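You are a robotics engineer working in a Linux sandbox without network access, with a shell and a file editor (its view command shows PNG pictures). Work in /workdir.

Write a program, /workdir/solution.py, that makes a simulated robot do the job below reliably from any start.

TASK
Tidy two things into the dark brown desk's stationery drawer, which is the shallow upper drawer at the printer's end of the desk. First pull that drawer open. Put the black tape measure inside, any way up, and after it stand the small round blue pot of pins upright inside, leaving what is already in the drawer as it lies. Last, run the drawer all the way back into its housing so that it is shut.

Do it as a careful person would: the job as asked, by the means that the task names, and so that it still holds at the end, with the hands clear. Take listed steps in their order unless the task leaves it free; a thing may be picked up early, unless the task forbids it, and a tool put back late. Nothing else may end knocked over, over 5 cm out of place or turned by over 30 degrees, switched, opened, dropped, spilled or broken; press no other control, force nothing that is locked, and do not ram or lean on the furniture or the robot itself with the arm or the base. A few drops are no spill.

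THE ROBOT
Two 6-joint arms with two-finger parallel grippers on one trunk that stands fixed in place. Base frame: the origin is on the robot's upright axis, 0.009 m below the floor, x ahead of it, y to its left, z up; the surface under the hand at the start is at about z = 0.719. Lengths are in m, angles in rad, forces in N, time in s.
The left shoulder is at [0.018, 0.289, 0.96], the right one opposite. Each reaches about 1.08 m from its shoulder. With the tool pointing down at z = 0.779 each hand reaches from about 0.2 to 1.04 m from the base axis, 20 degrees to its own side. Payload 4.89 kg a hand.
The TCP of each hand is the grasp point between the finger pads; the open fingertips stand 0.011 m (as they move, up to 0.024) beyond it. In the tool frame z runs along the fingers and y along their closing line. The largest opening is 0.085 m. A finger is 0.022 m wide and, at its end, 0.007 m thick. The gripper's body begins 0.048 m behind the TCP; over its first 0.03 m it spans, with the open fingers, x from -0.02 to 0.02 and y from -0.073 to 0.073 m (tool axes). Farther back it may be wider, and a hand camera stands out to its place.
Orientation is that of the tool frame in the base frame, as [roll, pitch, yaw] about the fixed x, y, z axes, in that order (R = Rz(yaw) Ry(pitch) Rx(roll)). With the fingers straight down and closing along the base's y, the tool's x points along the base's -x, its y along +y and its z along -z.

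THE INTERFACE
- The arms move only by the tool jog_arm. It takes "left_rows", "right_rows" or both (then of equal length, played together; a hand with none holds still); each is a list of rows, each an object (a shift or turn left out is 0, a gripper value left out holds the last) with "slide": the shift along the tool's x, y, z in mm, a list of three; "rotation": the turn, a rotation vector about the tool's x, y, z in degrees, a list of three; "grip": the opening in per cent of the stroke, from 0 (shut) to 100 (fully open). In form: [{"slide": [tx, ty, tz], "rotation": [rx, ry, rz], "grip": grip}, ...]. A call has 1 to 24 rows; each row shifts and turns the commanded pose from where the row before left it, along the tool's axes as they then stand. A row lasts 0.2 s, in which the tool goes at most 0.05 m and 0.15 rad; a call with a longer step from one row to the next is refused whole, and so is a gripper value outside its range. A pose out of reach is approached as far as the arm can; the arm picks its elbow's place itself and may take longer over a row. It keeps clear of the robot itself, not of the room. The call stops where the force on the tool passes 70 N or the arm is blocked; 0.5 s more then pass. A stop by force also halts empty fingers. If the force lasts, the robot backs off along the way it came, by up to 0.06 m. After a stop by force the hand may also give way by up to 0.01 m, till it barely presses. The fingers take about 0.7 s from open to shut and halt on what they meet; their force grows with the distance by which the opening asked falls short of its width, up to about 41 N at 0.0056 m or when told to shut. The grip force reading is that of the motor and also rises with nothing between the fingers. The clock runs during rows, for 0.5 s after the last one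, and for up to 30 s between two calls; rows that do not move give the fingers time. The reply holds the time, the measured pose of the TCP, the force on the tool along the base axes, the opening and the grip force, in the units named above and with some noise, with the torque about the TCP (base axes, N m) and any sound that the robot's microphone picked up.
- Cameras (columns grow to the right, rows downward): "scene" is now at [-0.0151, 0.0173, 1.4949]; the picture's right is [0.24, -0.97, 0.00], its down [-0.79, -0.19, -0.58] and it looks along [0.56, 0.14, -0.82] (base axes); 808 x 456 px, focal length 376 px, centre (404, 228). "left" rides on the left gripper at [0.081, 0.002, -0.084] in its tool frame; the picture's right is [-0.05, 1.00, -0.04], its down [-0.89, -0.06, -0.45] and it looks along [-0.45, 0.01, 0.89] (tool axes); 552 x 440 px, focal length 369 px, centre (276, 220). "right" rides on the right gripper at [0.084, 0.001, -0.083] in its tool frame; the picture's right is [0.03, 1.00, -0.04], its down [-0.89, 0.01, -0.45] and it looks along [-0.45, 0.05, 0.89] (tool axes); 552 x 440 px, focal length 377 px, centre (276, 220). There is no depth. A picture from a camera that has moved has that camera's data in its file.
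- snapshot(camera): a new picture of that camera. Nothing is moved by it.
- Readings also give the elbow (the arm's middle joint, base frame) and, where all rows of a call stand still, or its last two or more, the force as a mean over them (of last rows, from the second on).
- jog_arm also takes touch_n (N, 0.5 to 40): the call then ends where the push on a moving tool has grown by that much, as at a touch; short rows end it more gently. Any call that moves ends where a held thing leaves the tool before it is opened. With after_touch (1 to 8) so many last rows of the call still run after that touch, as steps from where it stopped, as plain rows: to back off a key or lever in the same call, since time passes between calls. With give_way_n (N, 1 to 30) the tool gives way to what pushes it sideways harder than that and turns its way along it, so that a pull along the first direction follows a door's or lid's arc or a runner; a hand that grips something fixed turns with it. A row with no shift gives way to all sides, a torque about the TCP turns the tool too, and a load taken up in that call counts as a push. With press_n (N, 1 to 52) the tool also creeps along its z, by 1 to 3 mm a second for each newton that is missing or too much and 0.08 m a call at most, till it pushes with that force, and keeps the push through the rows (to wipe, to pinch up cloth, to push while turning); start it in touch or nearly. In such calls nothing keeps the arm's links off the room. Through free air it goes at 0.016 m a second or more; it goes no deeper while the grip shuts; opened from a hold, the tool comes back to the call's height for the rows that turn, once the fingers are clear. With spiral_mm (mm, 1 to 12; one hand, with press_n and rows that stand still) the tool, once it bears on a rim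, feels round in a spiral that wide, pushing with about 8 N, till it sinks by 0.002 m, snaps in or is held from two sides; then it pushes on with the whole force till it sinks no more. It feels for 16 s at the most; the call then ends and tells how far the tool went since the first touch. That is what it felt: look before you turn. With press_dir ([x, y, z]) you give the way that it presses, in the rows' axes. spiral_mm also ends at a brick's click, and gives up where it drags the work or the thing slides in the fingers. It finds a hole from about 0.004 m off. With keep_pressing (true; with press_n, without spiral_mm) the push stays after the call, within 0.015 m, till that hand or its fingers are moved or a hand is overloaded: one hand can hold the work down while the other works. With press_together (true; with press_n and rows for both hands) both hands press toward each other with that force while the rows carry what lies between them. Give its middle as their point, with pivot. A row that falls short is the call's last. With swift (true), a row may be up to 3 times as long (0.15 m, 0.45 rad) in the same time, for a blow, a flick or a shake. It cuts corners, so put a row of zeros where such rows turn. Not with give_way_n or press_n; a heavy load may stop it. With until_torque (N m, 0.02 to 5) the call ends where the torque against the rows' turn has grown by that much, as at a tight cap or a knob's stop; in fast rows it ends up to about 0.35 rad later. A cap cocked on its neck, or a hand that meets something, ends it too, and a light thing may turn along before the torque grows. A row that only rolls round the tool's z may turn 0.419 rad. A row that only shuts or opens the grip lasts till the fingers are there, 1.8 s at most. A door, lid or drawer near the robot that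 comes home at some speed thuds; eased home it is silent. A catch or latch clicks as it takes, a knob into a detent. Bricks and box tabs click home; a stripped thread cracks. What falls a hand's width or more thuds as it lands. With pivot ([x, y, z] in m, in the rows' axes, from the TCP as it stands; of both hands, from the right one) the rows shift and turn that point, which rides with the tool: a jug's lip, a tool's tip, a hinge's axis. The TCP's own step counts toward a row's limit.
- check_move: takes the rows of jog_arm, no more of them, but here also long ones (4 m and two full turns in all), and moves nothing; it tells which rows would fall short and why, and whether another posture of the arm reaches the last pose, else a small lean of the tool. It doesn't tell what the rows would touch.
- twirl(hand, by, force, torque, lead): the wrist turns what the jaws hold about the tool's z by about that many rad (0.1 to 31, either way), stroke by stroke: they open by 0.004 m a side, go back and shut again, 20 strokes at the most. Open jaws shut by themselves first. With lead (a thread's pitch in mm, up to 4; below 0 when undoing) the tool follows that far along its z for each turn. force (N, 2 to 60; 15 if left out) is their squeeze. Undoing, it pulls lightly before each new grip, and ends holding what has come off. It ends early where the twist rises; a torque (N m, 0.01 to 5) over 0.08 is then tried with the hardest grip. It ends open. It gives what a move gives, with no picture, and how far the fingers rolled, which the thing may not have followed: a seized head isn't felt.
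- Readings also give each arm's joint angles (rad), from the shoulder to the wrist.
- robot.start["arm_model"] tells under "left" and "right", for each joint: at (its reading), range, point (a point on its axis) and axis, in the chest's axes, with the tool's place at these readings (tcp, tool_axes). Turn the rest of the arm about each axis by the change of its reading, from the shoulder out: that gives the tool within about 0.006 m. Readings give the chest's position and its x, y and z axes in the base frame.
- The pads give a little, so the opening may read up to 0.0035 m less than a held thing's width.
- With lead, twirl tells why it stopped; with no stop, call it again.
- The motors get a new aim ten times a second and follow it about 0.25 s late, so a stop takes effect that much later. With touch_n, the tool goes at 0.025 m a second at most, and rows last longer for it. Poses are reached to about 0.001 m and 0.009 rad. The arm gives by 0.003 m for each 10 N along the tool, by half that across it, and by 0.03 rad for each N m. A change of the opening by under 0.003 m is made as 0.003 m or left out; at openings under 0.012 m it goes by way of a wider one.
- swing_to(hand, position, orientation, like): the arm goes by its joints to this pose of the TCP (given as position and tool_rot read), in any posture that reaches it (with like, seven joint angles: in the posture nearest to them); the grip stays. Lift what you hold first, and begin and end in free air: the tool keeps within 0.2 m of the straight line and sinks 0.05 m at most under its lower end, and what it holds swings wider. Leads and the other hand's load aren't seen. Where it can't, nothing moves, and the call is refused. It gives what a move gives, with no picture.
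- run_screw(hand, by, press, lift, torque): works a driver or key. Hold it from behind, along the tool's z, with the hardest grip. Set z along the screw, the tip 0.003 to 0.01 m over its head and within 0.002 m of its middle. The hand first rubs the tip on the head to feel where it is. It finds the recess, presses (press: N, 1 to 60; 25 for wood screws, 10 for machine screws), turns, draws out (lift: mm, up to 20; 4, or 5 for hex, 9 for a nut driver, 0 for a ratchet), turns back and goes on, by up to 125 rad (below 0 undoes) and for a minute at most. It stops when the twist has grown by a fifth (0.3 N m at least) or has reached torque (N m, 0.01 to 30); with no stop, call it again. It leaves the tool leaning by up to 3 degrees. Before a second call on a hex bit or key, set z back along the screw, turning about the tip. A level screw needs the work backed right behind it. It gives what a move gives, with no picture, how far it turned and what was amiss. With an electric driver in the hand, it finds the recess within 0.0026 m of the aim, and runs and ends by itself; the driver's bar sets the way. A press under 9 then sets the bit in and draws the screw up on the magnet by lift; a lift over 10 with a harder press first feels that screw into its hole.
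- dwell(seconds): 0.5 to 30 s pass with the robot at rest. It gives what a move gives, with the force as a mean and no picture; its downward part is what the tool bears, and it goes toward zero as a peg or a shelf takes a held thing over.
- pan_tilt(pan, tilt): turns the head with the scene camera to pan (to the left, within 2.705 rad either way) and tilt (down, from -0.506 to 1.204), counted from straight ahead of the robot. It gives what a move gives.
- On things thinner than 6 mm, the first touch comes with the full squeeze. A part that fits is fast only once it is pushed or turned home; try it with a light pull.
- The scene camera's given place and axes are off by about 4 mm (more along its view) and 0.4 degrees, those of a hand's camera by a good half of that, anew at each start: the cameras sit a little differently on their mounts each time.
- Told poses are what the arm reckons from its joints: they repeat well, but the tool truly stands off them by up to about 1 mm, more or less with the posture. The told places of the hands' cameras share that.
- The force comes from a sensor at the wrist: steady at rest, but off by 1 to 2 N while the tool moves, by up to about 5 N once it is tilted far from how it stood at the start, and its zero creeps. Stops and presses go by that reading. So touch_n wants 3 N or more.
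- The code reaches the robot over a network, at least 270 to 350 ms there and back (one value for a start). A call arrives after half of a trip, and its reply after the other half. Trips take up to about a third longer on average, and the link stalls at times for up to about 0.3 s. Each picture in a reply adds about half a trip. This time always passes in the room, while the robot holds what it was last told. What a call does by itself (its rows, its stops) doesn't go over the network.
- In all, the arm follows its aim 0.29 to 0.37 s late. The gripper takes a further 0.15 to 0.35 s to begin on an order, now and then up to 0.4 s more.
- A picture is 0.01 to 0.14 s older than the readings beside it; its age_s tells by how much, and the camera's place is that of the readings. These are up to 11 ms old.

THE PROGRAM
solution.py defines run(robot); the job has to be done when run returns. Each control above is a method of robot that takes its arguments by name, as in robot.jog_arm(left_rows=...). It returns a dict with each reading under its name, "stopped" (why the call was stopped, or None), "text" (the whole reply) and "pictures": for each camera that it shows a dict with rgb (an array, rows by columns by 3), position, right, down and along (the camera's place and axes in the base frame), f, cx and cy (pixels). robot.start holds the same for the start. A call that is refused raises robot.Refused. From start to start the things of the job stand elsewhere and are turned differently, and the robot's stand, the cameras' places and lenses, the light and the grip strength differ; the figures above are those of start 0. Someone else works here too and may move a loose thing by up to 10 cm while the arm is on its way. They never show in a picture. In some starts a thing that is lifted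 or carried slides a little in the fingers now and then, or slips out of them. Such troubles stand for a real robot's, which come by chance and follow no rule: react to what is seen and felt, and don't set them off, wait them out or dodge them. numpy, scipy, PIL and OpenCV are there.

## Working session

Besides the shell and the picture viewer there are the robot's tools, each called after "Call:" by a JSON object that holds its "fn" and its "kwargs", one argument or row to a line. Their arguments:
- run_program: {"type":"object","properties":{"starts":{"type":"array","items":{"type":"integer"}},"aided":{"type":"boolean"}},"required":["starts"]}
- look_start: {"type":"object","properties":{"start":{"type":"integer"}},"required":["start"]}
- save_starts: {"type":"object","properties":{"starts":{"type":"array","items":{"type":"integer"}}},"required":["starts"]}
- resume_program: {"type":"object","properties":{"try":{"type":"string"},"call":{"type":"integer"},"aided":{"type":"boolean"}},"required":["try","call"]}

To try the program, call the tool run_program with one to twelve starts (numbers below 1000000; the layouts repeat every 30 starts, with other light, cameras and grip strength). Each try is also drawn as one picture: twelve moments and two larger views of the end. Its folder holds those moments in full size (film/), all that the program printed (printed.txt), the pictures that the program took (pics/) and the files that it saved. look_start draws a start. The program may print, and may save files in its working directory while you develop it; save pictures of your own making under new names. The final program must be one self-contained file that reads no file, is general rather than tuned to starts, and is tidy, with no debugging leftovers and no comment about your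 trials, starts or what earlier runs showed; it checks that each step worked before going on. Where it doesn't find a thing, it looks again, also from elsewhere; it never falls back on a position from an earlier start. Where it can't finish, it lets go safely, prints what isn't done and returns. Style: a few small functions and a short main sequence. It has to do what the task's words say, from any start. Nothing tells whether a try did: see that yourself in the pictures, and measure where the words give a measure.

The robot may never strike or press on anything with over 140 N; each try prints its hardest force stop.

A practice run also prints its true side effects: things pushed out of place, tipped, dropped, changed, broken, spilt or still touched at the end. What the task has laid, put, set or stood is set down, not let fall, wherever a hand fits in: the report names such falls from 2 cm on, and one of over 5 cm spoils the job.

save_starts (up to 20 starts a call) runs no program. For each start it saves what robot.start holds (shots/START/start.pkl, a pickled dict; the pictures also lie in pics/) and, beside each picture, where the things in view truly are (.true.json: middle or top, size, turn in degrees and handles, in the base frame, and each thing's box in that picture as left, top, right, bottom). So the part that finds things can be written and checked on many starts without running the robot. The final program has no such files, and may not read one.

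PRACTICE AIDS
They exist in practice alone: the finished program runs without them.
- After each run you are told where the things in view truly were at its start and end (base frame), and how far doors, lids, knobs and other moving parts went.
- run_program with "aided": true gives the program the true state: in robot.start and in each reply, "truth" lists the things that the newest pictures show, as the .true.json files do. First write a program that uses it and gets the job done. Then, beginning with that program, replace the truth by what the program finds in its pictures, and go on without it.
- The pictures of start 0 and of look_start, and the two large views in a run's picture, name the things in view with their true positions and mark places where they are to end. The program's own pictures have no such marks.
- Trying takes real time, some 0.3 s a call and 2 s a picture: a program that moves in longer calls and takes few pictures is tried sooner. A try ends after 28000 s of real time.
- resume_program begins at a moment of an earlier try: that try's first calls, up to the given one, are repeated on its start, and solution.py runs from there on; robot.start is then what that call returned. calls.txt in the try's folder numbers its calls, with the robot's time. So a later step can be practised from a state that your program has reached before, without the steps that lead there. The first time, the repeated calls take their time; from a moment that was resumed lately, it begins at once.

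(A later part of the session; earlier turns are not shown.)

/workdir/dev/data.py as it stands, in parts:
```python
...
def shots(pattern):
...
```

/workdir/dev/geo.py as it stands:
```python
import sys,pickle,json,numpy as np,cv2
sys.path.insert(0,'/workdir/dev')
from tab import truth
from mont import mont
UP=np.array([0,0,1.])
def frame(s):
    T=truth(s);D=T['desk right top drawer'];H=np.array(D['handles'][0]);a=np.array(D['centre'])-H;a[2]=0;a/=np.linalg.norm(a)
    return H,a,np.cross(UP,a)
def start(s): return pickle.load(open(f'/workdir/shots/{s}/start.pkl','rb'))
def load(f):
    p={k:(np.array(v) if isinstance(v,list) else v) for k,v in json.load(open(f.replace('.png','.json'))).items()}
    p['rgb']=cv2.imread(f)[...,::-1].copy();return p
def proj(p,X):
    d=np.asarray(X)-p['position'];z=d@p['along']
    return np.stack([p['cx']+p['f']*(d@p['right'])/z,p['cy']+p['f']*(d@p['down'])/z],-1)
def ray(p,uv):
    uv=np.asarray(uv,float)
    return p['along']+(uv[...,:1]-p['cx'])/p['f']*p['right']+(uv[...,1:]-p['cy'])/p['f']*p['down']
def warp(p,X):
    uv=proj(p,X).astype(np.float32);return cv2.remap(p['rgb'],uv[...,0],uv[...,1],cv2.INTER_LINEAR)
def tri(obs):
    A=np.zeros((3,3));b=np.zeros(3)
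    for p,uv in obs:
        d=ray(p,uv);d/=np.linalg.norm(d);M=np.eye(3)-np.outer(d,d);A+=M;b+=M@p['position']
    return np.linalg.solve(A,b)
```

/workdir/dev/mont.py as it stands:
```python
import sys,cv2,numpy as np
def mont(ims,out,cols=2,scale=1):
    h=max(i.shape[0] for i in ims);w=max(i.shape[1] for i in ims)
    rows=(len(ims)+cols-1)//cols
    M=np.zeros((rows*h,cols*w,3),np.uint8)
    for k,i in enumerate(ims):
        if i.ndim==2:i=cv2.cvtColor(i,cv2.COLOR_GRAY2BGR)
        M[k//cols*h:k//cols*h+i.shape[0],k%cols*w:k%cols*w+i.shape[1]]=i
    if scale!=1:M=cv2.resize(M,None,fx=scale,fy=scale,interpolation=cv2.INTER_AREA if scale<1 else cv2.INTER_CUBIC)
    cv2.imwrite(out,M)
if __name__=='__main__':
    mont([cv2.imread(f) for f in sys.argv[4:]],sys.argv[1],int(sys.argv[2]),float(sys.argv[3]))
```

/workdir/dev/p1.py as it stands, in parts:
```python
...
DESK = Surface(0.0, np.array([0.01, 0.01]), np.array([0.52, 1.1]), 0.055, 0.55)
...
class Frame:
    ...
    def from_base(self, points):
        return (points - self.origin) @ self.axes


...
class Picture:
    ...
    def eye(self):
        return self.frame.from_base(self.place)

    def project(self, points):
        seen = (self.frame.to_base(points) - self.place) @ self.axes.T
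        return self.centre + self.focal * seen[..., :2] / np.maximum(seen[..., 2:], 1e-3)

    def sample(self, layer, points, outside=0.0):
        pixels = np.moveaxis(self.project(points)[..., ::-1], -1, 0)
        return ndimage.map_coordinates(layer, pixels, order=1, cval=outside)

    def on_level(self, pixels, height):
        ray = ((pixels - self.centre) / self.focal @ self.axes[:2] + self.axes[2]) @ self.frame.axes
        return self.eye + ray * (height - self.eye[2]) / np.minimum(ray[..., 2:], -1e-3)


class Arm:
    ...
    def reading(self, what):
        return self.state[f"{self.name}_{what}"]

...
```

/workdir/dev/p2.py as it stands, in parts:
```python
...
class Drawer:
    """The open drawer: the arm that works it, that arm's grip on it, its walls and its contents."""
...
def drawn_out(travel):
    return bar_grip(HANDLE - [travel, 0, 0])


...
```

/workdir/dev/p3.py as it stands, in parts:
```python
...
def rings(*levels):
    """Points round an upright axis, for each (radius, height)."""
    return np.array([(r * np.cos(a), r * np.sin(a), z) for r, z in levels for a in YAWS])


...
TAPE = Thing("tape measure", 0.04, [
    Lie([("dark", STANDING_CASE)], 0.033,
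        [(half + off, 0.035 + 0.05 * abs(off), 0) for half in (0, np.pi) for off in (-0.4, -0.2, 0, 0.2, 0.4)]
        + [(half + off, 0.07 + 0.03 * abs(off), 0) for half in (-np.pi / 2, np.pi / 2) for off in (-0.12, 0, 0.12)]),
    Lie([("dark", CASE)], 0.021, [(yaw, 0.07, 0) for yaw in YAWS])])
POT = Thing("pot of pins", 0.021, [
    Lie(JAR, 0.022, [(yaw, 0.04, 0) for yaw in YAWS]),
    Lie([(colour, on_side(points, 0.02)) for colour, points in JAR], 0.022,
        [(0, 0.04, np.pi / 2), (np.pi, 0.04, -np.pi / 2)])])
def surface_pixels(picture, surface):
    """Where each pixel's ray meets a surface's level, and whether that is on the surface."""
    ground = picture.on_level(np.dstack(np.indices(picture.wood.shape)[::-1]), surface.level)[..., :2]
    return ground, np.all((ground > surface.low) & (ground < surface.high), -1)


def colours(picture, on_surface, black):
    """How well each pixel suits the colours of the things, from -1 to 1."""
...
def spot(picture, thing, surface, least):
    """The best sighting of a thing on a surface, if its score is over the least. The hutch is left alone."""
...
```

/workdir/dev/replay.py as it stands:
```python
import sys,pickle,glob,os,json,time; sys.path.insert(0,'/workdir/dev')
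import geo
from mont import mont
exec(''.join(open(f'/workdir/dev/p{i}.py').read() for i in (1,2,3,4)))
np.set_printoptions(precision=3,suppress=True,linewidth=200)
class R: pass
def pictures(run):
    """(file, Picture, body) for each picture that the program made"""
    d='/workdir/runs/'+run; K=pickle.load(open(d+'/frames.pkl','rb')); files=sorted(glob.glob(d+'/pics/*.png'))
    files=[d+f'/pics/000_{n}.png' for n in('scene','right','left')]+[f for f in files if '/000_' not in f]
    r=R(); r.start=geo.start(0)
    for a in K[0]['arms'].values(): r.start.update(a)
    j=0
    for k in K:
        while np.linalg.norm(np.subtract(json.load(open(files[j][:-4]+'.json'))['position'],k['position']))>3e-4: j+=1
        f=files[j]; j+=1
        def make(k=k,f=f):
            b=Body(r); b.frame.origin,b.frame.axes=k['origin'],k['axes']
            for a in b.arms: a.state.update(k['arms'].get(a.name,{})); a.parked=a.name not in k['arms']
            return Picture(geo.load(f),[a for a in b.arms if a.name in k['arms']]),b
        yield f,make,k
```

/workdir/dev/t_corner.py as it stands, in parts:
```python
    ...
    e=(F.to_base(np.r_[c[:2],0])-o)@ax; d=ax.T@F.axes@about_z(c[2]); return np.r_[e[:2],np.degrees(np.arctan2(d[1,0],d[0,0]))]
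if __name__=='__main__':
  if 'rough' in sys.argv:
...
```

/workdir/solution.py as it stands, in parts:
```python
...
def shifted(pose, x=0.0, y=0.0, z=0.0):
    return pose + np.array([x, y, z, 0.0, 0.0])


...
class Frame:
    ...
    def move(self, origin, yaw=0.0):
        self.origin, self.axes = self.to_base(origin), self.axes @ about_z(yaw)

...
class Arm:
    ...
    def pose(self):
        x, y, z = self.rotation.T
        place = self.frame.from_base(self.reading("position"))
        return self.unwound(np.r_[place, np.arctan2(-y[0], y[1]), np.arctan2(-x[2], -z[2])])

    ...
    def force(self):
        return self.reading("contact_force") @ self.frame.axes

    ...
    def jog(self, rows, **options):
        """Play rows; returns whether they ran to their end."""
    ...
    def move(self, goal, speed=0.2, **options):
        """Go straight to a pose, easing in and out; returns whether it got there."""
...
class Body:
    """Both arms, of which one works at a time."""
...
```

View /tmp/m.png

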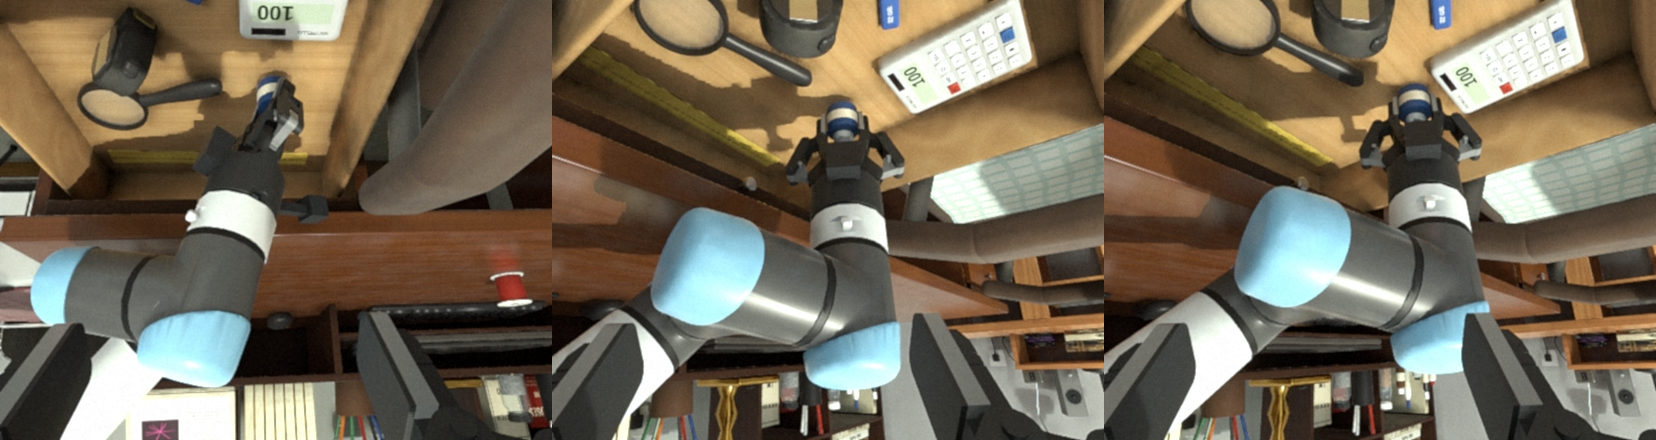

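```bash
cd /workdir && cat > /tmp/x.py <<'E'

def run(robot):
    body=Body(robot); k=K
    body.frame.origin,body.frame.axes=np.array(k[0]),np.array(k[1])
    R,L=body.arms
    def rep(t): print(t,R.pose.round(3),R.force.round(1),[l[:70] for l in R.state['text'].split('\n') if 'leant' in l or 'stopped' in l])
    p=R.pose
    def down(t):
        v=(np.array([0,0,-2.0])@R.rotation).tolist()
        for i in range(4):
            R.jog([{'slide':v}]*4)
            if 'leant' in R.state['text']: break
        rep(t)
        R.jog([{'slide':(-2*np.array(v)).tolist()}]*(2*i+2))
    for dx,roll in ((0,0),(0,40),(0,-30),(-.01,0),(-.02,0),(.01,0)):
        R.move(shifted(p,x=dx,z=0.02))
        if roll: R.jog([{'rotation':[0,0,roll/5]}]*5)
        down((dx,roll))
E
cat > /tmp/mk.py <<'E'
import pickle,sys
k=pickle.load(open(f'/workdir/runs/{sys.argv[1]}/frames.pkl','rb'))[-1]
open('/workdir/solution.py','w').write(''.join(open(f'/workdir/dev/p{i}.py').read() for i in (1,2,3,4))+f"\nK={[k['origin'].tolist(),k['axes'].tolist()]}\n"+open('/tmp/x.py').read())
E
python3 /tmp/mk.py 018_start88
```

```text
(no output)
```

Call:
{"fn": "resume_program", "kwargs": {
  "try": "018_start88",
  "call": 72
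}}

```text
start 88: the program crashed; ended at 212 s after 14 calls; force stops 0; side effects: phial is still touched; picture: runs/022_start88/film.png
truly, at the start (base frame, m): desk right top drawer middle [0.743, -0.319, 0.564], slid to 0.0 (shut 0.0, open 0.38); tape measure middle [1.067, -0.329, 0.751], turned 72.0 degrees; pot of pins middle [0.752, -0.173, 0.74], turned 32.0 degrees; copy holder middle [0.672, -0.627, 1.021], turned -176.0 degrees; stapler arm middle [0.725, -0.595, 0.758], turned to -0.0 degrees (shut 0.0, open 9.0); desk right writing slide middle [0.745, -0.349, 0.668], slid to 0.0 (shut 0.0, open 0.3); stapler middle [0.726, -0.596, 0.733], turned 146.0 degrees
truly, at the end (base frame, m): desk right top drawer middle [0.715, 0.047, 0.564], slid to 0.3673 (shut 0.0, open 0.38); tape measure middle [0.648, 0.024, 0.572], turned 49.0 degrees; inside of the desk right top drawer top [0.719, -0.009, 0.538], turned -176.0 degrees; pot of pins middle [0.806, -0.018, 0.595], turned -1.0 degrees; calculator middle [0.81, 0.122, 0.548], turned -176.0 degrees; usb stick middle [0.702, 0.087, 0.543], turned 161.0 degrees; magnifying glass middle [0.658, -0.064, 0.547], turned -158.0 degrees; eraser middle [0.694, 0.173, 0.544], turned 126.0 degrees; sticky notes middle [0.594, 0.155, 0.543], turned -137.0 degrees; desk right file drawer middle [0.742, -0.307, 0.339], slid to -0.0 (shut 0.0, open 0.4); seat cloth middle [1.189, 0.147, 0.561], its own corners [[1.043, -0.02, 0.561], [1.344, 0.002, 0.561], [1.33, 0.304, 0.561], [1.028, 0.283, 0.561]], 100% lying open
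truly, parts that move: desk right top drawer slides from 0 (shut) to 380 (open) mm: 0 at the start, 0 to 367.3 on the way, 367.3 at the end; stapler arm turns from 0 (shut) to 9 (open) degrees: -0 at the start, -0 to -0 on the way, -0 at the end; desk right writing slide slides from 0 (shut) to 300 (open) mm: 0 at the start, 0 to 0 on the way, 0 at the end; desk right file drawer slides from 0 (shut) to 400 (open) mm: -0 at the start, -0 to -0 on the way, -0 at the end
(0, 0) [-0.071  0.314 -0.145  4.184 -0.299] [ 0.1 -0.7  0.7] []
(0, 40) [-0.075  0.314 -0.143  3.521 -0.269] [-10.9   0.5   3. ] []
Traceback (most recent call last):
  File "solution.py", line 843, in run
    R.move(shifted(p,x=dx,z=0.02))
    ~~~~~~^^^^^^^^^^^^^^^^^^^^^^^^
  File "solution.py", line 292, in move
    return self.jog([{"slide": (1000 * shift[:3] @ before).tolist(),
           ~~~~~~~~^^^^^^^^^^^^^^^^^^^^^^^^^^^^^^^^^^^^^^^^^^^^^^^^^
  File "solution.py", line 279, in jog
    reply = self.robot.jog_arm(**{f"{self.name}_rows": rows[first:first + 24]}, **options)
Refused: row 1 steps farther than a row can; nothing moved
```

```bash
cd /workdir && cat > /tmp/x.py <<'E'

def run(robot):
    body=Body(robot); k=K
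    body.frame.origin,body.frame.axes=np.array(k[0]),np.array(k[1])
    R,L=body.arms
    def rep(t): print(t,R.pose.round(3),R.force.round(1),R.reading('joint angles'),[l[:70] for l in R.state['text'].split('\n') if 'leant' in l or 'stopped' in l])
    p=np.array([-0.069,0.309,-0.133,4.189,-0.3])
    def down(t):
        v=(np.array([0,0,-2.0])@R.rotation).tolist()
        for i in range(4):
            R.jog([{'slide':v}]*4)
            if 'leant' in R.state['text']: break
        rep(t)
    for dx,dy in ((0,0),(0.008,0),(0,-.008),(-.006,-.008),(0.008,0.008)):
        R.move(shifted(p,x=dx,y=dy,z=0.02))
        down((dx,dy))
    R.move(shifted(p,z=0.02))
    R.move(shifted(p,z=-0.036),speed=0.019,touch_n=5); rep('as before')
E
python3 /tmp/mk.py 018_start88; sed -n 84,96p runs/018_start88/log.txt | cut -c1-200
```

```text
  170.4 r move<take<put_away 4 p[0.7499, -0.1687, 0.7471] F[-0.6, -0.5, 1.7] w0.0683 g0.0   
  172.9 r grip<take<put_away 1 p[0.7498, -0.1683, 0.7471] F[-0.7, -0.3, 0.4] w0.0397 g36.7   
## take True right [ 0.073  0.248  0.03   4.119 -0.3  ] 0.04
  174.9 r move<carry<put_away 5 p[0.7498, -0.1686, 0.8322] F[-0.7, 0.1, 0.6] w0.0397 g37.1   
  176.8 r move<carry<put_away 4 p[0.8082, -0.1409, 0.8322] F[-1.6, 0.3, 0.7] w0.0397 g36.4   
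  179.2 r move<carry<put_away 6 p[0.7994, -0.0223, 0.8324] F[-0.6, -0.5, -0.4] w0.0397 g36.9   
  182.6 r move<carry<put_away 12 p[0.7991, -0.0222, 0.6027] F[-0.5, -0.1, 0.5] w0.0397 g36.8   
  187.5 r move<carry<put_away 22 p[0.8043, -0.0195, 0.5841] F[-0.8, 0.3, -0.6] w0.0397 g35.9 stopped in row 17 (right hand): the arm was blocked (forearm on something outside); the commanded pose is n
  189.3 r grip<withdraw<carry 1 p[0.8043, -0.0196, 0.5843] F[-0.7, 0.1, 0.2] w0.0683 g0.0   {'hardest press of base, trunk or arm so far': '78 N', 'stops so far': 1}
  191.5 r move<withdraw<carry 6 p[0.8043, -0.0198, 0.6441] F[-0.4, 0.2, 0.2] w0.0683 g0.1   {'hardest press of base, trunk or arm so far': '78 N', 'stops so far': 1}
  194.1 r move<rise<withdraw 8 p[0.8044, -0.0201, 0.832] F[-0.6, 0.3, 0.3] w0.0683 g0.0   {'hardest press of base, trunk or arm so far': '78 N', 'stops so far': 1}
  195.8 r grip<withdraw<carry 1 p[0.8044, -0.0201, 0.832] F[-0.7, 0.4, 0.3] w0.0853 g0.0   {'hardest press of base, trunk or arm so far': '78 N', 'stops so far': 1}
## carry True [ 0.073  0.248  0.03   4.119 -0.3  ] [-0.069  0.309 -0.149  4.189 -0.3  ] 0.04
```

Call:
{"fn": "resume_program", "kwargs": {
  "try": "018_start88",
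  "call": 72
}}

```text
start 88: the program ran to its end; ended at 236 s after 27 calls; force stops 0; side effects: phial is still touched; picture: runs/023_start88/film.png
truly, at the start (base frame, m): desk right top drawer middle [0.743, -0.319, 0.564], slid to 0.0 (shut 0.0, open 0.38); tape measure middle [1.067, -0.329, 0.751], turned 72.0 degrees; pot of pins middle [0.752, -0.173, 0.74], turned 32.0 degrees; copy holder middle [0.672, -0.627, 1.021], turned -176.0 degrees; stapler arm middle [0.725, -0.595, 0.758], turned to -0.0 degrees (shut 0.0, open 9.0); desk right writing slide middle [0.745, -0.349, 0.668], slid to 0.0 (shut 0.0, open 0.3); stapler middle [0.726, -0.596, 0.733], turned 146.0 degrees
truly, at the end (base frame, m): desk right top drawer middle [0.715, 0.047, 0.564], slid to 0.3673 (shut 0.0, open 0.38); tape measure middle [0.648, 0.024, 0.572], turned 49.0 degrees; inside of the desk right top drawer top [0.719, -0.009, 0.538], turned -176.0 degrees; pot of pins middle [0.808, -0.022, 0.568], turned 37.0 degrees; calculator middle [0.81, 0.122, 0.548], turned -176.0 degrees; usb stick middle [0.702, 0.087, 0.543], turned 161.0 degrees; magnifying glass middle [0.658, -0.064, 0.547], turned -158.0 degrees; eraser middle [0.694, 0.173, 0.544], turned 126.0 degrees; sticky notes middle [0.594, 0.155, 0.543], turned -137.0 degrees; desk right file drawer middle [0.742, -0.307, 0.339], slid to -0.0 (shut 0.0, open 0.4); seat cloth middle [1.189, 0.147, 0.561], its own corners [[1.043, -0.02, 0.561], [1.344, 0.002, 0.561], [1.33, 0.304, 0.561], [1.028, 0.283, 0.561]], 100% lying open
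truly, parts that move: desk right top drawer slides from 0 (shut) to 380 (open) mm: 0 at the start, 0 to 367.3 on the way, 367.3 at the end; stapler arm turns from 0 (shut) to 9 (open) degrees: -0 at the start, -0 to -0 on the way, -0 at the end; desk right writing slide slides from 0 (shut) to 300 (open) mm: 0 at the start, 0 to 0 on the way, 0 at the end; desk right file drawer slides from 0 (shut) to 400 (open) mm: -0 at the start, -0 to -0 on the way, -0 at the end
(0, 0) [-0.07   0.309 -0.145  4.184 -0.299] [ 0.1 -0.2  0.7] [0.398, 1.333, 0.0, 1.019, 2.552, 1.794, -2.316] []
(0.008, 0) [-0.06   0.309 -0.145  4.192 -0.3  ] [-0.7 -0.1  0.8] [0.387, 1.325, 0.0, 1.042, 2.573, 1.791, -2.337] []
(0, -0.008) [-0.069  0.301 -0.145  4.192 -0.3  ] [-0.6  0.   0.2] [0.4, 1.318, 0.0, 1.059, 2.58, 1.794, -2.323] []
(-0.006, -0.008) [-0.075  0.301 -0.145  4.182 -0.3  ] [ 0.1 -0.7  0.3] [0.408, 1.325, 0.0, 1.042, 2.566, 1.796, -2.306] []
(0.008, 0.008) [-0.061  0.317 -0.145  4.191 -0.3  ] [-0.6 -0.5  0.3] [0.386, 1.339, 0.0, 1.007, 2.552, 1.791, -2.339] []
as before [-0.071  0.313 -0.142  4.193 -0.314] [ 0.6 -1.  -0.1] [0.396, 1.335, 0.0, 1.019, 2.58, 1.791, -2.327] ['the right forearm leant on something, up to 74 N', 'stopped in row 17 (right hand): the arm was blocked (forearm on someth']
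```

```bash
cd /workdir && cat > /tmp/a.py <<'E'
import sys; sys.path.insert(0,'/workdir/dev')
from replay import *
ims=[]
for f,make,k in list(pictures('018_start17'))[13:23]:
    p,b=make(); c=p.project(np.array([0.233,0.322,0.015]))
    if not(0<c[0]<552 and 0<c[1]<440): continue
    on=surface_pixels(p,DESK)[1]; L=colours(p,on,DESK.black)['dark']
    size=0.07*p.focal/np.linalg.norm(p.eye-[.233,.322,.015]); z=130/size
    M=z*np.c_[np.eye(2),size-c]
    im=cv2.warpAffine(cv2.imread(f),M,(260,260),flags=cv2.INTER_CUBIC); im=np.uint8(255*(im/255)**.7)
    ims.append(np.vstack([im,cv2.cvtColor(cv2.warpAffine(np.uint8(127+127*L),M,(260,260)),cv2.COLOR_GRAY2BGR)]))
mont(ims[:6],'/tmp/m.png',6)
E
python3 /tmp/a.py; python3 - <<'E'
import json
S=json.load(open('/workdir/runs/018_start17/shots.json'))
print(S[0]['truth']['tape measure']); print(S[-1]['truth']['tape measure'])
E
```

```text
{'name': 'tape measure', 'centre': [0.9, -0.38, 0.75], 'size': [0.072, 0.032, 0.067], 'yaw': 96.0, 'tilt': 1, 'foot_top_z': [0.716, 0.784]}
{'name': 'tape measure', 'centre': [0.84, -0.283, 0.732], 'size': [0.072, 0.032, 0.067], 'yaw': 97.0, 'tilt': 90, 'foot_top_z': [0.716, 0.748]}
```

View /tmp/m.png

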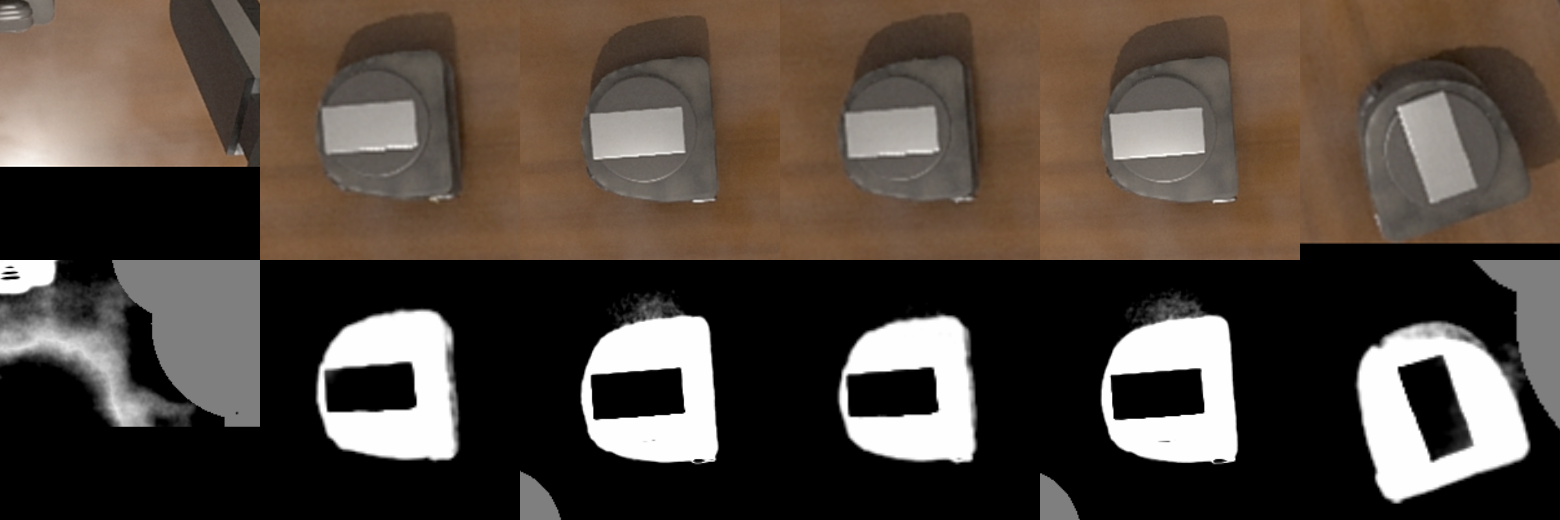

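```bash
cd /workdir && cat > /tmp/a.py <<'E'
import sys,glob,json,cv2,numpy as np; sys.path.insert(0,'/workdir/dev')
from mont import mont
C=[]
for f in glob.glob('shots/*/pics/*.true.json'):
    J=json.load(open(f)); J=J if isinstance(J,list) else J.get('things',J)
    for t in J:
        if t['name']=='tape measure':
            b=t.get('box'); 
            if b and b[0]>5 and b[1]>5 and b[2]<545 and b[3]<435: C.append(((b[2]-b[0])*(b[3]-b[1]),f,b))
C.sort(reverse=True); ims=[]
for a,f,b in C[:21]:
    im=cv2.imread(f.replace('.true.json','.png')); c=np.array([(b[0]+b[2])/2,(b[1]+b[3])/2]); s=.7*a**.5; z=100/s
    ims.append(np.uint8(255*(cv2.warpAffine(im,z*np.c_[np.eye(2),s-c],(200,200),flags=cv2.INTER_CUBIC)/255)**.7))
mont(ims,'/tmp/m.png',7)
E
python3 /tmp/a.py
```

```text
(no output)
```

View /tmp/m.png

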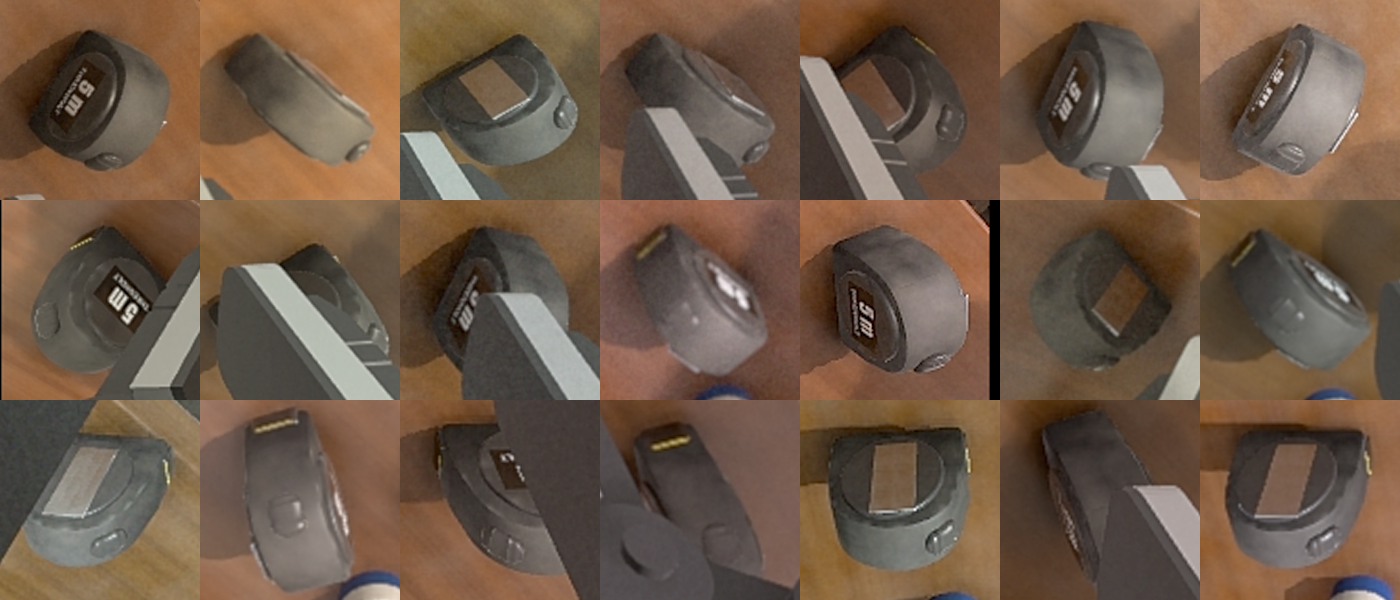

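```bash
cd /workdir && cat dev/t_spot.py dev/data.py; grep -n "## spot.*drawer\|## carry" runs/018_start75/log.txt runs/018_start28/log.txt | cut -c1-220; cat > /tmp/a.py <<'E'
import sys; sys.path.insert(0,'/workdir/dev')
from replay import *
import re
ims=[]
for run,ns in (('018_start75',None),('018_start28',None)):
    L=open(f'runs/{run}/log.txt').read().split('\n'); ns=[int(L[i-1].split()[1]) for i,l in enumerate(L) if re.match('## spot.*drawer',l)]
    P=list(pictures(run))
    for n in ([ns[0],ns[2],ns[3],ns[5]] if '75' in run else ns[:2]):
        f,make,k=P[n+2]; p,b=make(); ims.append(cv2.imread(f)); print(run,n,p.eye)
mont(ims,'/tmp/m.png',3)
E
python3 /tmp/a.py
```

```text
import sys,time; sys.path.insert(0,'dev')
from t_corner import *
exec(open('dev/p3.py').read())
E={}
for s in shots(sys.argv[1]):
    if s['tag'] in('handle','corner0'): continue
    F=Frame(); F.origin,F.axes=desk_frame(s['truth']['desk right top drawer']); p=handpic(s['file'],F)
    for th in (TAPE,POT):
        if s['tag']=='drawer':
            D=Drawer(None,bar_grip(HANDLE)-[s['truth']['desk right top drawer']['now'],0,0,0,0]); r=spot(p,th,D.inside,.2)
            if r: print('DRAWER',s['file'][14:],th.name,round(r.score,2),r.place)
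            continue
        t=s['truth'][th.name]; c=F.from_base(t['centre']); uv=p.project(c); ty=np.radians(t['yaw'])-np.arctan2(F.axes[1,0],F.axes[0,0])
        vis=30<uv[0]<522 and 30<uv[1]<410 and np.isfinite(p.warmth[int(uv[1])-20:int(uv[1])+20,int(uv[0])-20:int(uv[0])+20]).all()
        d=np.linalg.norm(c-p.eye)
        t0=time.time(); r=spot(p,th,DESK,.45); tag=f"{s['file'][14:]} {s['tag']} {th.name[:4]} vis={vis} d={d:.2f} sl={np.arccos((p.eye-c)[2]/d):.2f}"
        if r is None:
            if vis: print('MISS',tag)
            continue
        e=(r.place[:2]-c[:2])*1000; ey=(np.degrees(r.place[2]-ty)+90)%180-90 if th is TAPE else 0; lie=[l is r.lie for l in th.lies].index(True)
        if np.linalg.norm(e)>8 or abs(ey)>8 or lie: print('BAD',tag,e.round(),round(ey),'lie',lie,round(r.score,2),r.place[:2])
        elif vis: E.setdefault((th.name,s['tag']==th.name),[]).append([*e,ey,r.score,time.time()-t0])
for k,v in E.items(): print(k,len(v),np.mean(v,0),np.std(v,0),np.min(v,0))
import sys,glob,json,os; sys.path.insert(0,'/workdir/dev')
import numpy as np, cv2, geo
from mont import mont
def desk_frame(D):
    H=np.array(D['handles'][0]); a=np.array(D['centre'])-H; a[2]=0; a/=np.linalg.norm(a); H=H+a*D['now']
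    axes=np.array([a,np.cross([0,0,1],a),[0,0,1]]).T
    return H-axes@np.array([-.006,.231,-.11]),axes
def shots(pattern):
    for d in sorted(glob.glob('/workdir/runs/'+pattern)):
        if not os.path.exists(d+'/shots.json'): continue
        S=json.load(open(d+'/shots.json'))
        files=[f for f in sorted(glob.glob(d+'/pics/*.png')) if not os.path.basename(f).startswith('000')]
        pos=[json.load(open(f[:-4]+'.json'))['position'] for f in files]; k=0
        for s in S:
            while k<len(files) and np.linalg.norm(np.subtract(pos[k],s['position']))>.0003: k+=1
            if k>=len(files): break
            s['file']=files[k]; s['run']=os.path.basename(d); k+=1
            yield s
runs/018_start75/log.txt:58:## carry True [0.23  0.553 0.04  0.895 0.6  ] [-0.068  0.324 -0.139  0.524  0.6  ] 0.07360000000000001
runs/018_start75/log.txt:61:## spot tape measure drawer (0.68, 0, array([-0.066,  0.328,  1.987])) true [-0.064  0.327 -0.145] yaw 70.0 tilt 1 err [-1.347  0.949]
runs/018_start75/log.txt:64:## spot tape measure drawer (0.67, 0, array([-0.063,  0.327,  1.939])) true [-0.064  0.327 -0.145] yaw 70.0 tilt 1 err [0.938 0.147]
runs/018_start75/log.txt:87:## carry True [ 0.218  0.13   0.03  -0.302  0.   ] [-0.139  0.161 -0.149 -0.262  0.   ] 0.04
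runs/018_start75/log.txt:90:## spot pot of pins drawer None true [-0.139  0.161 -0.156] yaw -102.0 tilt 0 err 
runs/018_start75/log.txt:99:## spot pot of pins drawer None true [-0.139  0.161 -0.156] yaw -102.0 tilt 0 err 
runs/018_start75/log.txt:111:## spot pot of pins drawer (0.79, 0, array([-0.138,  0.16 ,  5.398])) true [-0.139  0.161 -0.156] yaw -102.0 tilt 0 err [ 0.619 -0.939]
runs/018_start75/log.txt:114:## spot pot of pins drawer (0.77, 0, array([-0.139,  0.16 ,  5.363])) true [-0.139  0.161 -0.156] yaw -102.0 tilt 0 err [ 0.156 -1.142]
runs/018_start28/log.txt:57:## carry True [ 0.259  0.553  0.039 -1.957 -0.7  ] [-0.122  0.172 -0.14  -1.047 -0.7  ] 0.07
runs/018_start28/log.txt:60:## spot tape measure drawer (0.6, 0, array([-0.123,  0.177,  0.517])) true [-0.123  0.174 -0.145] yaw 169.0 tilt 1 err [0.73  3.176]
runs/018_start28/log.txt:63:## spot tape measure drawer (0.65, 0, array([-0.122,  0.176,  0.501])) true [-0.123  0.174 -0.145] yaw 169.0 tilt 1 err [1.045 1.577]
runs/018_start28/log.txt:86:## carry True [ 0.078  0.255  0.03  -0.969  0.   ] [-0.065  0.311 -0.149 -0.524  0.   ] 0.04
runs/018_start28/log.txt:89:## spot pot of pins drawer (0.87, 0, array([-0.065,  0.312,  5.398])) true [-0.063  0.31  -0.156] yaw 103.0 tilt 0 err [-2.561  1.89 ]
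runs/018_start28/log.txt:92:## spot pot of pins drawer (0.87, 0, array([-0.065,  0.311,  5.313])) true [-0.063  0.31  -0.156] yaw 103.0 tilt 0 err [-2.58   1.716]
018_start75 14 [-0.065  0.322  0.277]
018_start75 19 [-0.14   0.157  0.277]
018_start75 22 [-0.149  0.227  0.278]
018_start75 27 [-0.143  0.159  0.276]
018_start28 14 [-0.124  0.162  0.279]
018_start28 15 [-0.124  0.17   0.279]
```

View /tmp/m.png

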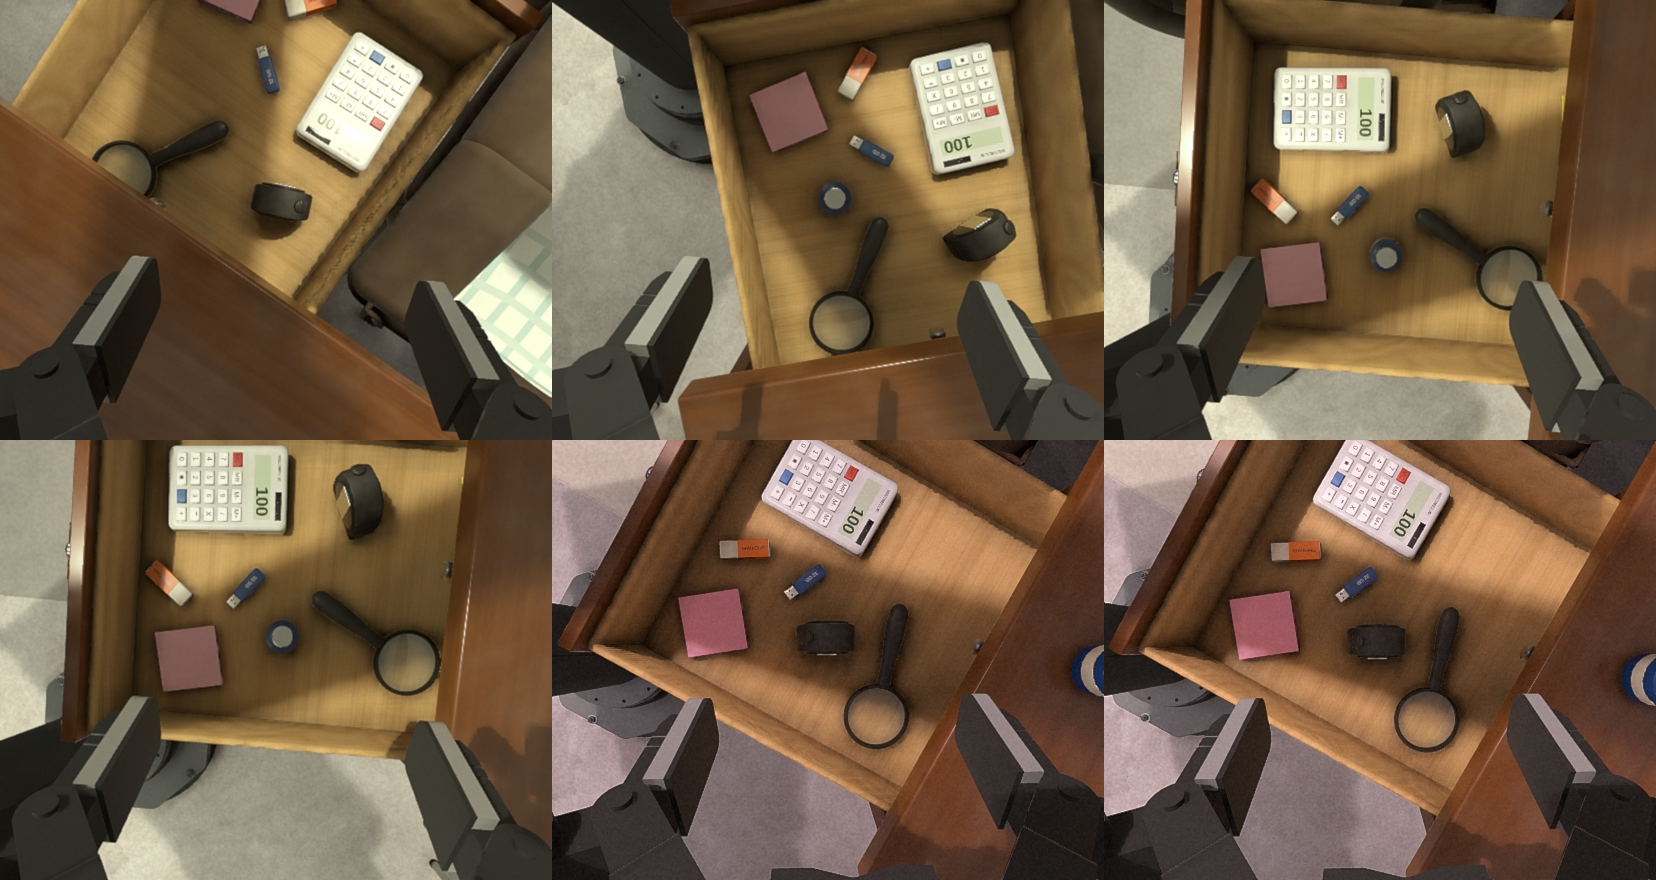

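```bash
cd /workdir && ls runs | tr '\n' ' '; nproc; cat > dev/t_all.py <<'E'
"""spot() on every logged picture of whole aided runs"""
import sys; sys.path.insert(0,'/workdir/dev')
from replay import *
from multiprocessing import Pool
cv2.setNumThreads(1)
def one(run):
    S=json.load(open(f'runs/{run}/shots.json')); out=[]
    for s,(f,make,k) in zip(S,list(pictures(run))[3:]):
        if 'find_' in s['who'] or not s['truth']: continue
        p,b=make(); now=s['truth']['desk right top drawer']['now']; D=Drawer(None,drawn_out(now))
        aim=p.on_level(p.centre,0.)
        for surface in (DESK,D.inside):
            if (surface is DESK)!=(p.on_level(p.centre,surface.level)[0]>0): continue
            for th in (TAPE,POT):
                t=s['truth'].get(th.name)
                if not t: continue
                c=b.frame.from_base(t['centre']); uv=p.project(c); ty=np.radians(t['yaw'])-np.arctan2(b.frame.axes[1,0],b.frame.axes[0,0])
                vis=(c[2]>0)==(surface is DESK) and 30<uv[0]<522 and 30<uv[1]<410 and np.isfinite(p.warmth[int(uv[1])-20:int(uv[1])+20,int(uv[0])-20:int(uv[0])+20]).all()
                r=spot(p,th,surface,.3)
                o=dict(f=f[14:],th=th.name[:4],sf='desk' if surface is DESK else 'drawer',vis=bool(vis),tilt=t['tilt'],who=s['who'][:8],score=0)
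                if r: o.update(score=round(float(r.score),2),e=((r.place[:2]-c[:2])*1000).round(),ey=round((np.degrees(r.place[2]-ty)+90)%180-90),lie=[l is r.lie for l in th.lies].index(True),at=r.place[:2].round(2))
                out.append(o)
    return out
if __name__=='__main__':
    runs=sorted(os.path.basename(os.path.dirname(f)) for a in sys.argv[1:] for f in glob.glob(f'runs/{a}*/frames.pkl'))
    with Pool() as P: O=sum(P.map(one,runs,1),[])
    G={}
    for o in O:
        hit=o['score'] and np.linalg.norm(o['e'])<25
        if hit and o['vis']: G.setdefault((o['sf'],o['th'],'lying' if o['tilt']>45 else 'up'),[]).append(o)
        elif o['score'] and not hit: G.setdefault((o['sf'],o['th'],'FALSE'),[]).append(o)
        if o['vis'] and not hit: print('MISS',*o.values())
        elif hit and o['vis'] and (o['score']<.7 or np.linalg.norm(o['e'])>8 or o['lie']!=(45<o['tilt']<135)): print('WEAK',*o.values())
        elif not hit and o['score']>.55: print('FALSE',*o.values())
    for k,v in sorted(G.items()): print(k,len(v),np.percentile([o['score'] for o in v],[0,10,50,90,100]),'' if k[2]=='FALSE' else np.percentile([np.linalg.norm(o['e']) for o in v],[50,90,100]))
E
time python3 dev/t_all.py 013 014 018 | tail -50
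```

```text
002_start1 004_start0 005_start0 005_start3 006_start0 007_start17 008_start32 008_start35 008_start47 008_start58 009_start33 009_start37 009_start39 009_start40 009_start46 009_start51 009_start53 009_start54 013_start0 013_start1 014_start17 014_start2 014_start33 014_start35 014_start75 014_start88 015_start33 016_start2 017_start33 018_start17 018_start23 018_start28 018_start75 018_start88 018_start93 019_start88 020_start93 021_start88 022_start88 023_start88 2
WEAK 013_start0/pics/096_right.png tape drawer True 1 look_dow 0.65 [-1. -4.] 15 0 [-0.12  0.14]
WEAK 014_start17/pics/099_right.png tape desk True 1 put_away 0.68 [-1.  2.] -5 0 [0.23 0.28]
WEAK 014_start17/pics/142_right.png tape drawer True 1 look_dow 0.56 [  0. -11.] -22 0 [-0.12  0.14]
WEAK 014_start2/pics/041_right.png tape desk True 1 look_dow 0.63 [ 1. 10.] 0 0 [0.38 0.32]
WEAK 014_start2/pics/058_right.png tape desk True 1 look_dow 0.69 [ 3. -2.] 22 0 [0.38 0.31]
WEAK 014_start2/pics/100_right.png tape drawer True 1 look_dow 0.68 [2. 2.] 4 0 [-0.08  0.33]
WEAK 014_start2/pics/126_right.png tape drawer True 1 look_dow 0.63 [3. 5.] 23 0 [-0.08  0.33]
MISS 014_start2/pics/126_right.png pot  drawer True 0 look_dow 0.45 [-39.  78.] 4 1 [-0.18  0.22]
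WEAK 014_start2/pics/133_right.png tape drawer True 1 look_dow 0.68 [1. 4.] 17 0 [-0.08  0.33]
WEAK 014_start2/pics/135_right.png tape drawer True 1 look_dow 0.63 [1. 8.] 25 0 [-0.08  0.33]
WEAK 014_start88/pics/108_right.png tape drawer True 1 look_dow 0.69 [-7.  1.] -17 0 [-0.13  0.16]
WEAK 018_start17/pics/060_right.png tape desk True 90 look_dow 0.56 [ -1. -11.] 0 0 [0.23 0.31]
WEAK 018_start17/pics/063_right.png tape desk True 90 look_dow 0.53 [ -1. -11.] 0 0 [0.23 0.31]
WEAK 018_start17/pics/065_right.png tape desk True 90 look_dow 0.55 [ -1. -11.] 1 0 [0.23 0.31]
WEAK 018_start17/pics/068_right.png tape desk True 90 look_dow 0.52 [ -1. -10.] 0 0 [0.23 0.31]
WEAK 018_start17/pics/070_right.png tape desk True 90 look_dow 0.54 [-1. -5.] -56 1 [0.23 0.32]
WEAK 018_start17/pics/073_right.png tape desk True 90 look_dow 0.51 [ -0. -11.] 0 0 [0.23 0.31]
WEAK 018_start17/pics/078_right.png tape desk True 90 look_dow 0.58 [  0. -11.] 5 0 [0.23 0.31]
WEAK 018_start17/pics/080_right.png tape desk True 90 look_dow 0.52 [ -1. -12.] 0 0 [0.23 0.31]
WEAK 018_start17/pics/083_right.png tape desk True 90 look_dow 0.56 [ 1. -3.] -57 1 [0.23 0.32]
WEAK 018_start17/pics/085_right.png tape desk True 90 look_dow 0.51 [  0. -11.] 0 0 [0.23 0.31]
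WEAK 018_start17/pics/090_right.png tape desk True 90 look_dow 0.59 [ -1. -14.] -2 0 [0.23 0.31]
WEAK 018_start17/pics/092_right.png tape desk True 90 look_dow 0.52 [ -0. -11.] -1 0 [0.23 0.31]
WEAK 018_start17/pics/095_right.png tape desk True 90 look_dow 0.55 [  0. -14.] 1 0 [0.23 0.31]
WEAK 018_start17/pics/097_right.png tape desk True 90 look_dow 0.53 [ -0. -11.] 0 0 [0.23 0.31]
WEAK 018_start17/pics/104_right.png tape desk True 90 look_dow 0.51 [  1. -12.] 4 0 [0.23 0.31]
WEAK 018_start17/pics/107_right.png tape desk True 90 look_dow 0.52 [  0. -12.] 1 0 [0.23 0.31]
WEAK 018_start17/pics/109_right.png tape desk True 90 look_dow 0.4 [ 2. -3.] -61 1 [0.23 0.32]
WEAK 018_start28/pics/062_right.png tape drawer True 1 look_dow 0.6 [1. 3.] 0 0 [-0.12  0.18]
WEAK 018_start28/pics/064_right.png tape drawer True 1 look_dow 0.65 [1. 2.] 5 0 [-0.12  0.18]
WEAK 018_start28/pics/090_right.png tape drawer True 1 look_dow 0.47 [ 5. -6.] -10 0 [-0.12  0.17]
WEAK 018_start28/pics/092_right.png tape drawer True 1 look_dow 0.47 [ 5. -5.] -10 0 [-0.12  0.17]
WEAK 018_start75/pics/065_right.png tape drawer True 1 look_dow 0.68 [-2.  1.] 0 0 [-0.07  0.33]
WEAK 018_start75/pics/068_right.png tape drawer True 1 look_dow 0.67 [1. 0.] -2 0 [-0.06  0.33]
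WEAK 018_start75/pics/093_right.png tape drawer True 1 look_dow 0.48 [10.  5.] 0 0 [-0.05  0.33]
MISS 018_start75/pics/093_right.png pot  drawer True 0 look_dow 0.43 [-45.  57.] -87 1 [-0.18  0.22]
WEAK 018_start75/pics/101_right.png tape drawer True 1 look_dow 0.62 [-0. -1.] -1 0 [-0.06  0.33]
MISS 018_start75/pics/101_right.png pot  drawer True 0 look_dow 0.45 [-51.  61.] -50 1 [-0.19  0.22]
WEAK 018_start75/pics/111_right.png tape drawer True 1 look_dow 0.58 [2. 2.] -19 0 [-0.06  0.33]
WEAK 018_start75/pics/113_right.png tape drawer True 1 look_dow 0.58 [1. 1.] -16 0 [-0.06  0.33]
WEAK 018_start88/pics/103_right.png tape drawer True 1 look_dow 0.67 [-6. -1.] -16 0 [-0.13  0.16]
WEAK 018_start88/pics/105_right.png tape drawer True 1 look_dow 0.62 [-8. -3.] -21 0 [-0.14  0.16]
('desk', 'pot ', 'up') 63 [0.72 0.8  0.88 0.92 0.95] [2.828 4.219 7.616]
('desk', 'tape', 'FALSE') 6 [0.48 0.49 0.5  0.5  0.5 ] 
('desk', 'tape', 'lying') 17 [0.4   0.51  0.53  0.568 0.59 ] [11.    12.825 14.036]
('desk', 'tape', 'up') 60 [0.63  0.749 0.88  0.94  0.96 ] [ 2.236  4.525 10.05 ]
('drawer', 'pot ', 'FALSE') 59 [0.4   0.428 0.44  0.46  0.47 ] 
('drawer', 'pot ', 'up') 20 [0.7   0.788 0.835 0.881 0.9  ] [3.606 4.135 4.472]
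('drawer', 'tape', 'FALSE') 25 [0.3  0.31 0.38 0.5  0.51] 
('drawer', 'tape', 'up') 43 [0.47 0.58 0.73 0.86 0.89] [ 4.123  7.662 11.18 ]
real	0m47.066s
user	1m27.807s
sys	0m2.587s
```

```bash
cd /workdir && cat > /tmp/a.py <<'E'
import sys; sys.path.insert(0,'/workdir/dev')
from replay import *
np.set_printoptions(precision=2)
for run in sorted(os.path.basename(os.path.dirname(f)) for a in ('013','014','018') for f in glob.glob(f'runs/{a}*/frames.pkl')):
    S=json.load(open(f'runs/{run}/shots.json')); last=None
    for s,(f,make,k) in zip(S,list(pictures(run))[3:]):
        if 'search' not in s['who']: continue
        last=s,f,make
    if not last: continue
    s,f,make=last; p,b=make(); D=Drawer(None,drawn_out(s['truth']['desk right top drawer']['now'])); on=surface_pixels(p,D.inside)[1]
    if not on.any(): continue
    c=b.frame.from_base(s['truth']['tape measure']['centre']); q=b.frame.from_base(s['truth']['pot of pins']['centre'])
    if c[2]>0: continue
    T=c+rings((.004,.02),(.008,.02),(.011,.02),(.01,0.01)); Q=q+rings((.017,.012)); W=q+rings((.006,.022))
    ml=np.median(p.light[on]); pc=lambda v:np.nanpercentile(v,[10,50,90])
    print(run,'floor w',np.nanpercentile(p.warmth[on],[30,50,70]),'l',np.percentile(p.light[on],[10,90])-ml,'tape w',pc(p.sample(p.warmth,T)),'l',pc(p.sample(p.light,T))-ml,'pot',pc(p.sample(p.warmth,Q)),'cap',pc(p.sample(p.warmth,W))[1].round(2),(pc(p.sample(p.light,W))[1]-ml).round(2))
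E
python3 /tmp/a.py
```

```text
013_start0 floor w [0.33 0.49 0.52] l [-1.12  0.42] tape w [0.05 0.07 0.08] l [-1.2  -1.09 -0.96] pot [-0.83 -0.5  -0.18] cap -0.08 0.37
013_start1 floor w [0.35 0.46 0.54] l [-0.7   0.91] tape w [nan nan nan] l [-0.98 -0.9  -0.04] pot [-0.75 -0.49 -0.12] cap -0.09 0.64
014_start17 floor w [0.45 0.49 0.5 ] l [-1.03  0.46] tape w [0.   0.01 0.08] l [-0.95 -0.57 -0.37] pot [-0.84 -0.7  -0.43] cap -0.08 0.43
014_start2 floor w [0.33 0.62 0.69] l [-0.92  0.62] tape w [0.03 0.04 0.07] l [-0.4  -0.15 -0.08] pot [-0.47 -0.13  0.38] cap -0.01 0.11
014_start35 floor w [0.49 0.52 0.54] l [-0.99  0.43] tape w [0.07 0.08 0.1 ] l [-0.6  -0.5  -0.42] pot [-0.73 -0.38 -0.16] cap -0.01 0.4
014_start88 floor w [0.5  0.52 0.53] l [-1.07  0.41] tape w [0.01 0.02 0.07] l [-0.93 -0.54 -0.39] pot [-0.79 -0.42  0.01] cap -0.05 0.38
018_start23 floor w [0.47 0.55 0.57] l [-0.9   0.45] tape w [0.05 0.05 0.07] l [-0.6  -0.51 -0.42] pot [-0.62 -0.41 -0.15] cap -0.03 0.35
018_start28 floor w [0.43 0.57 0.65] l [-0.72  0.91] tape w [0.09 0.13 0.16] l [-0.71 -0.61 -0.55] pot [-0.96 -0.46  0.15] cap -0.04 0.67
018_start75 floor w [0.42 0.57 0.64] l [-0.62  0.84] tape w [0.07 0.1  0.14] l [-0.59 -0.36 -0.15] pot [-0.38 -0.31 -0.24] cap 0.01 0.29
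018_start88 floor w [0.45 0.49 0.51] l [-1.1   0.41] tape w [-0.02  0.    0.03] l [-0.89 -0.54 -0.38] pot [-0.81 -0.36  0.15] cap -0.08 0.39
numpy/lib/_nanfunctions_impl.py:1406: RuntimeWarning: All-NaN slice encountered
  return _nanquantile_unchecked(
```

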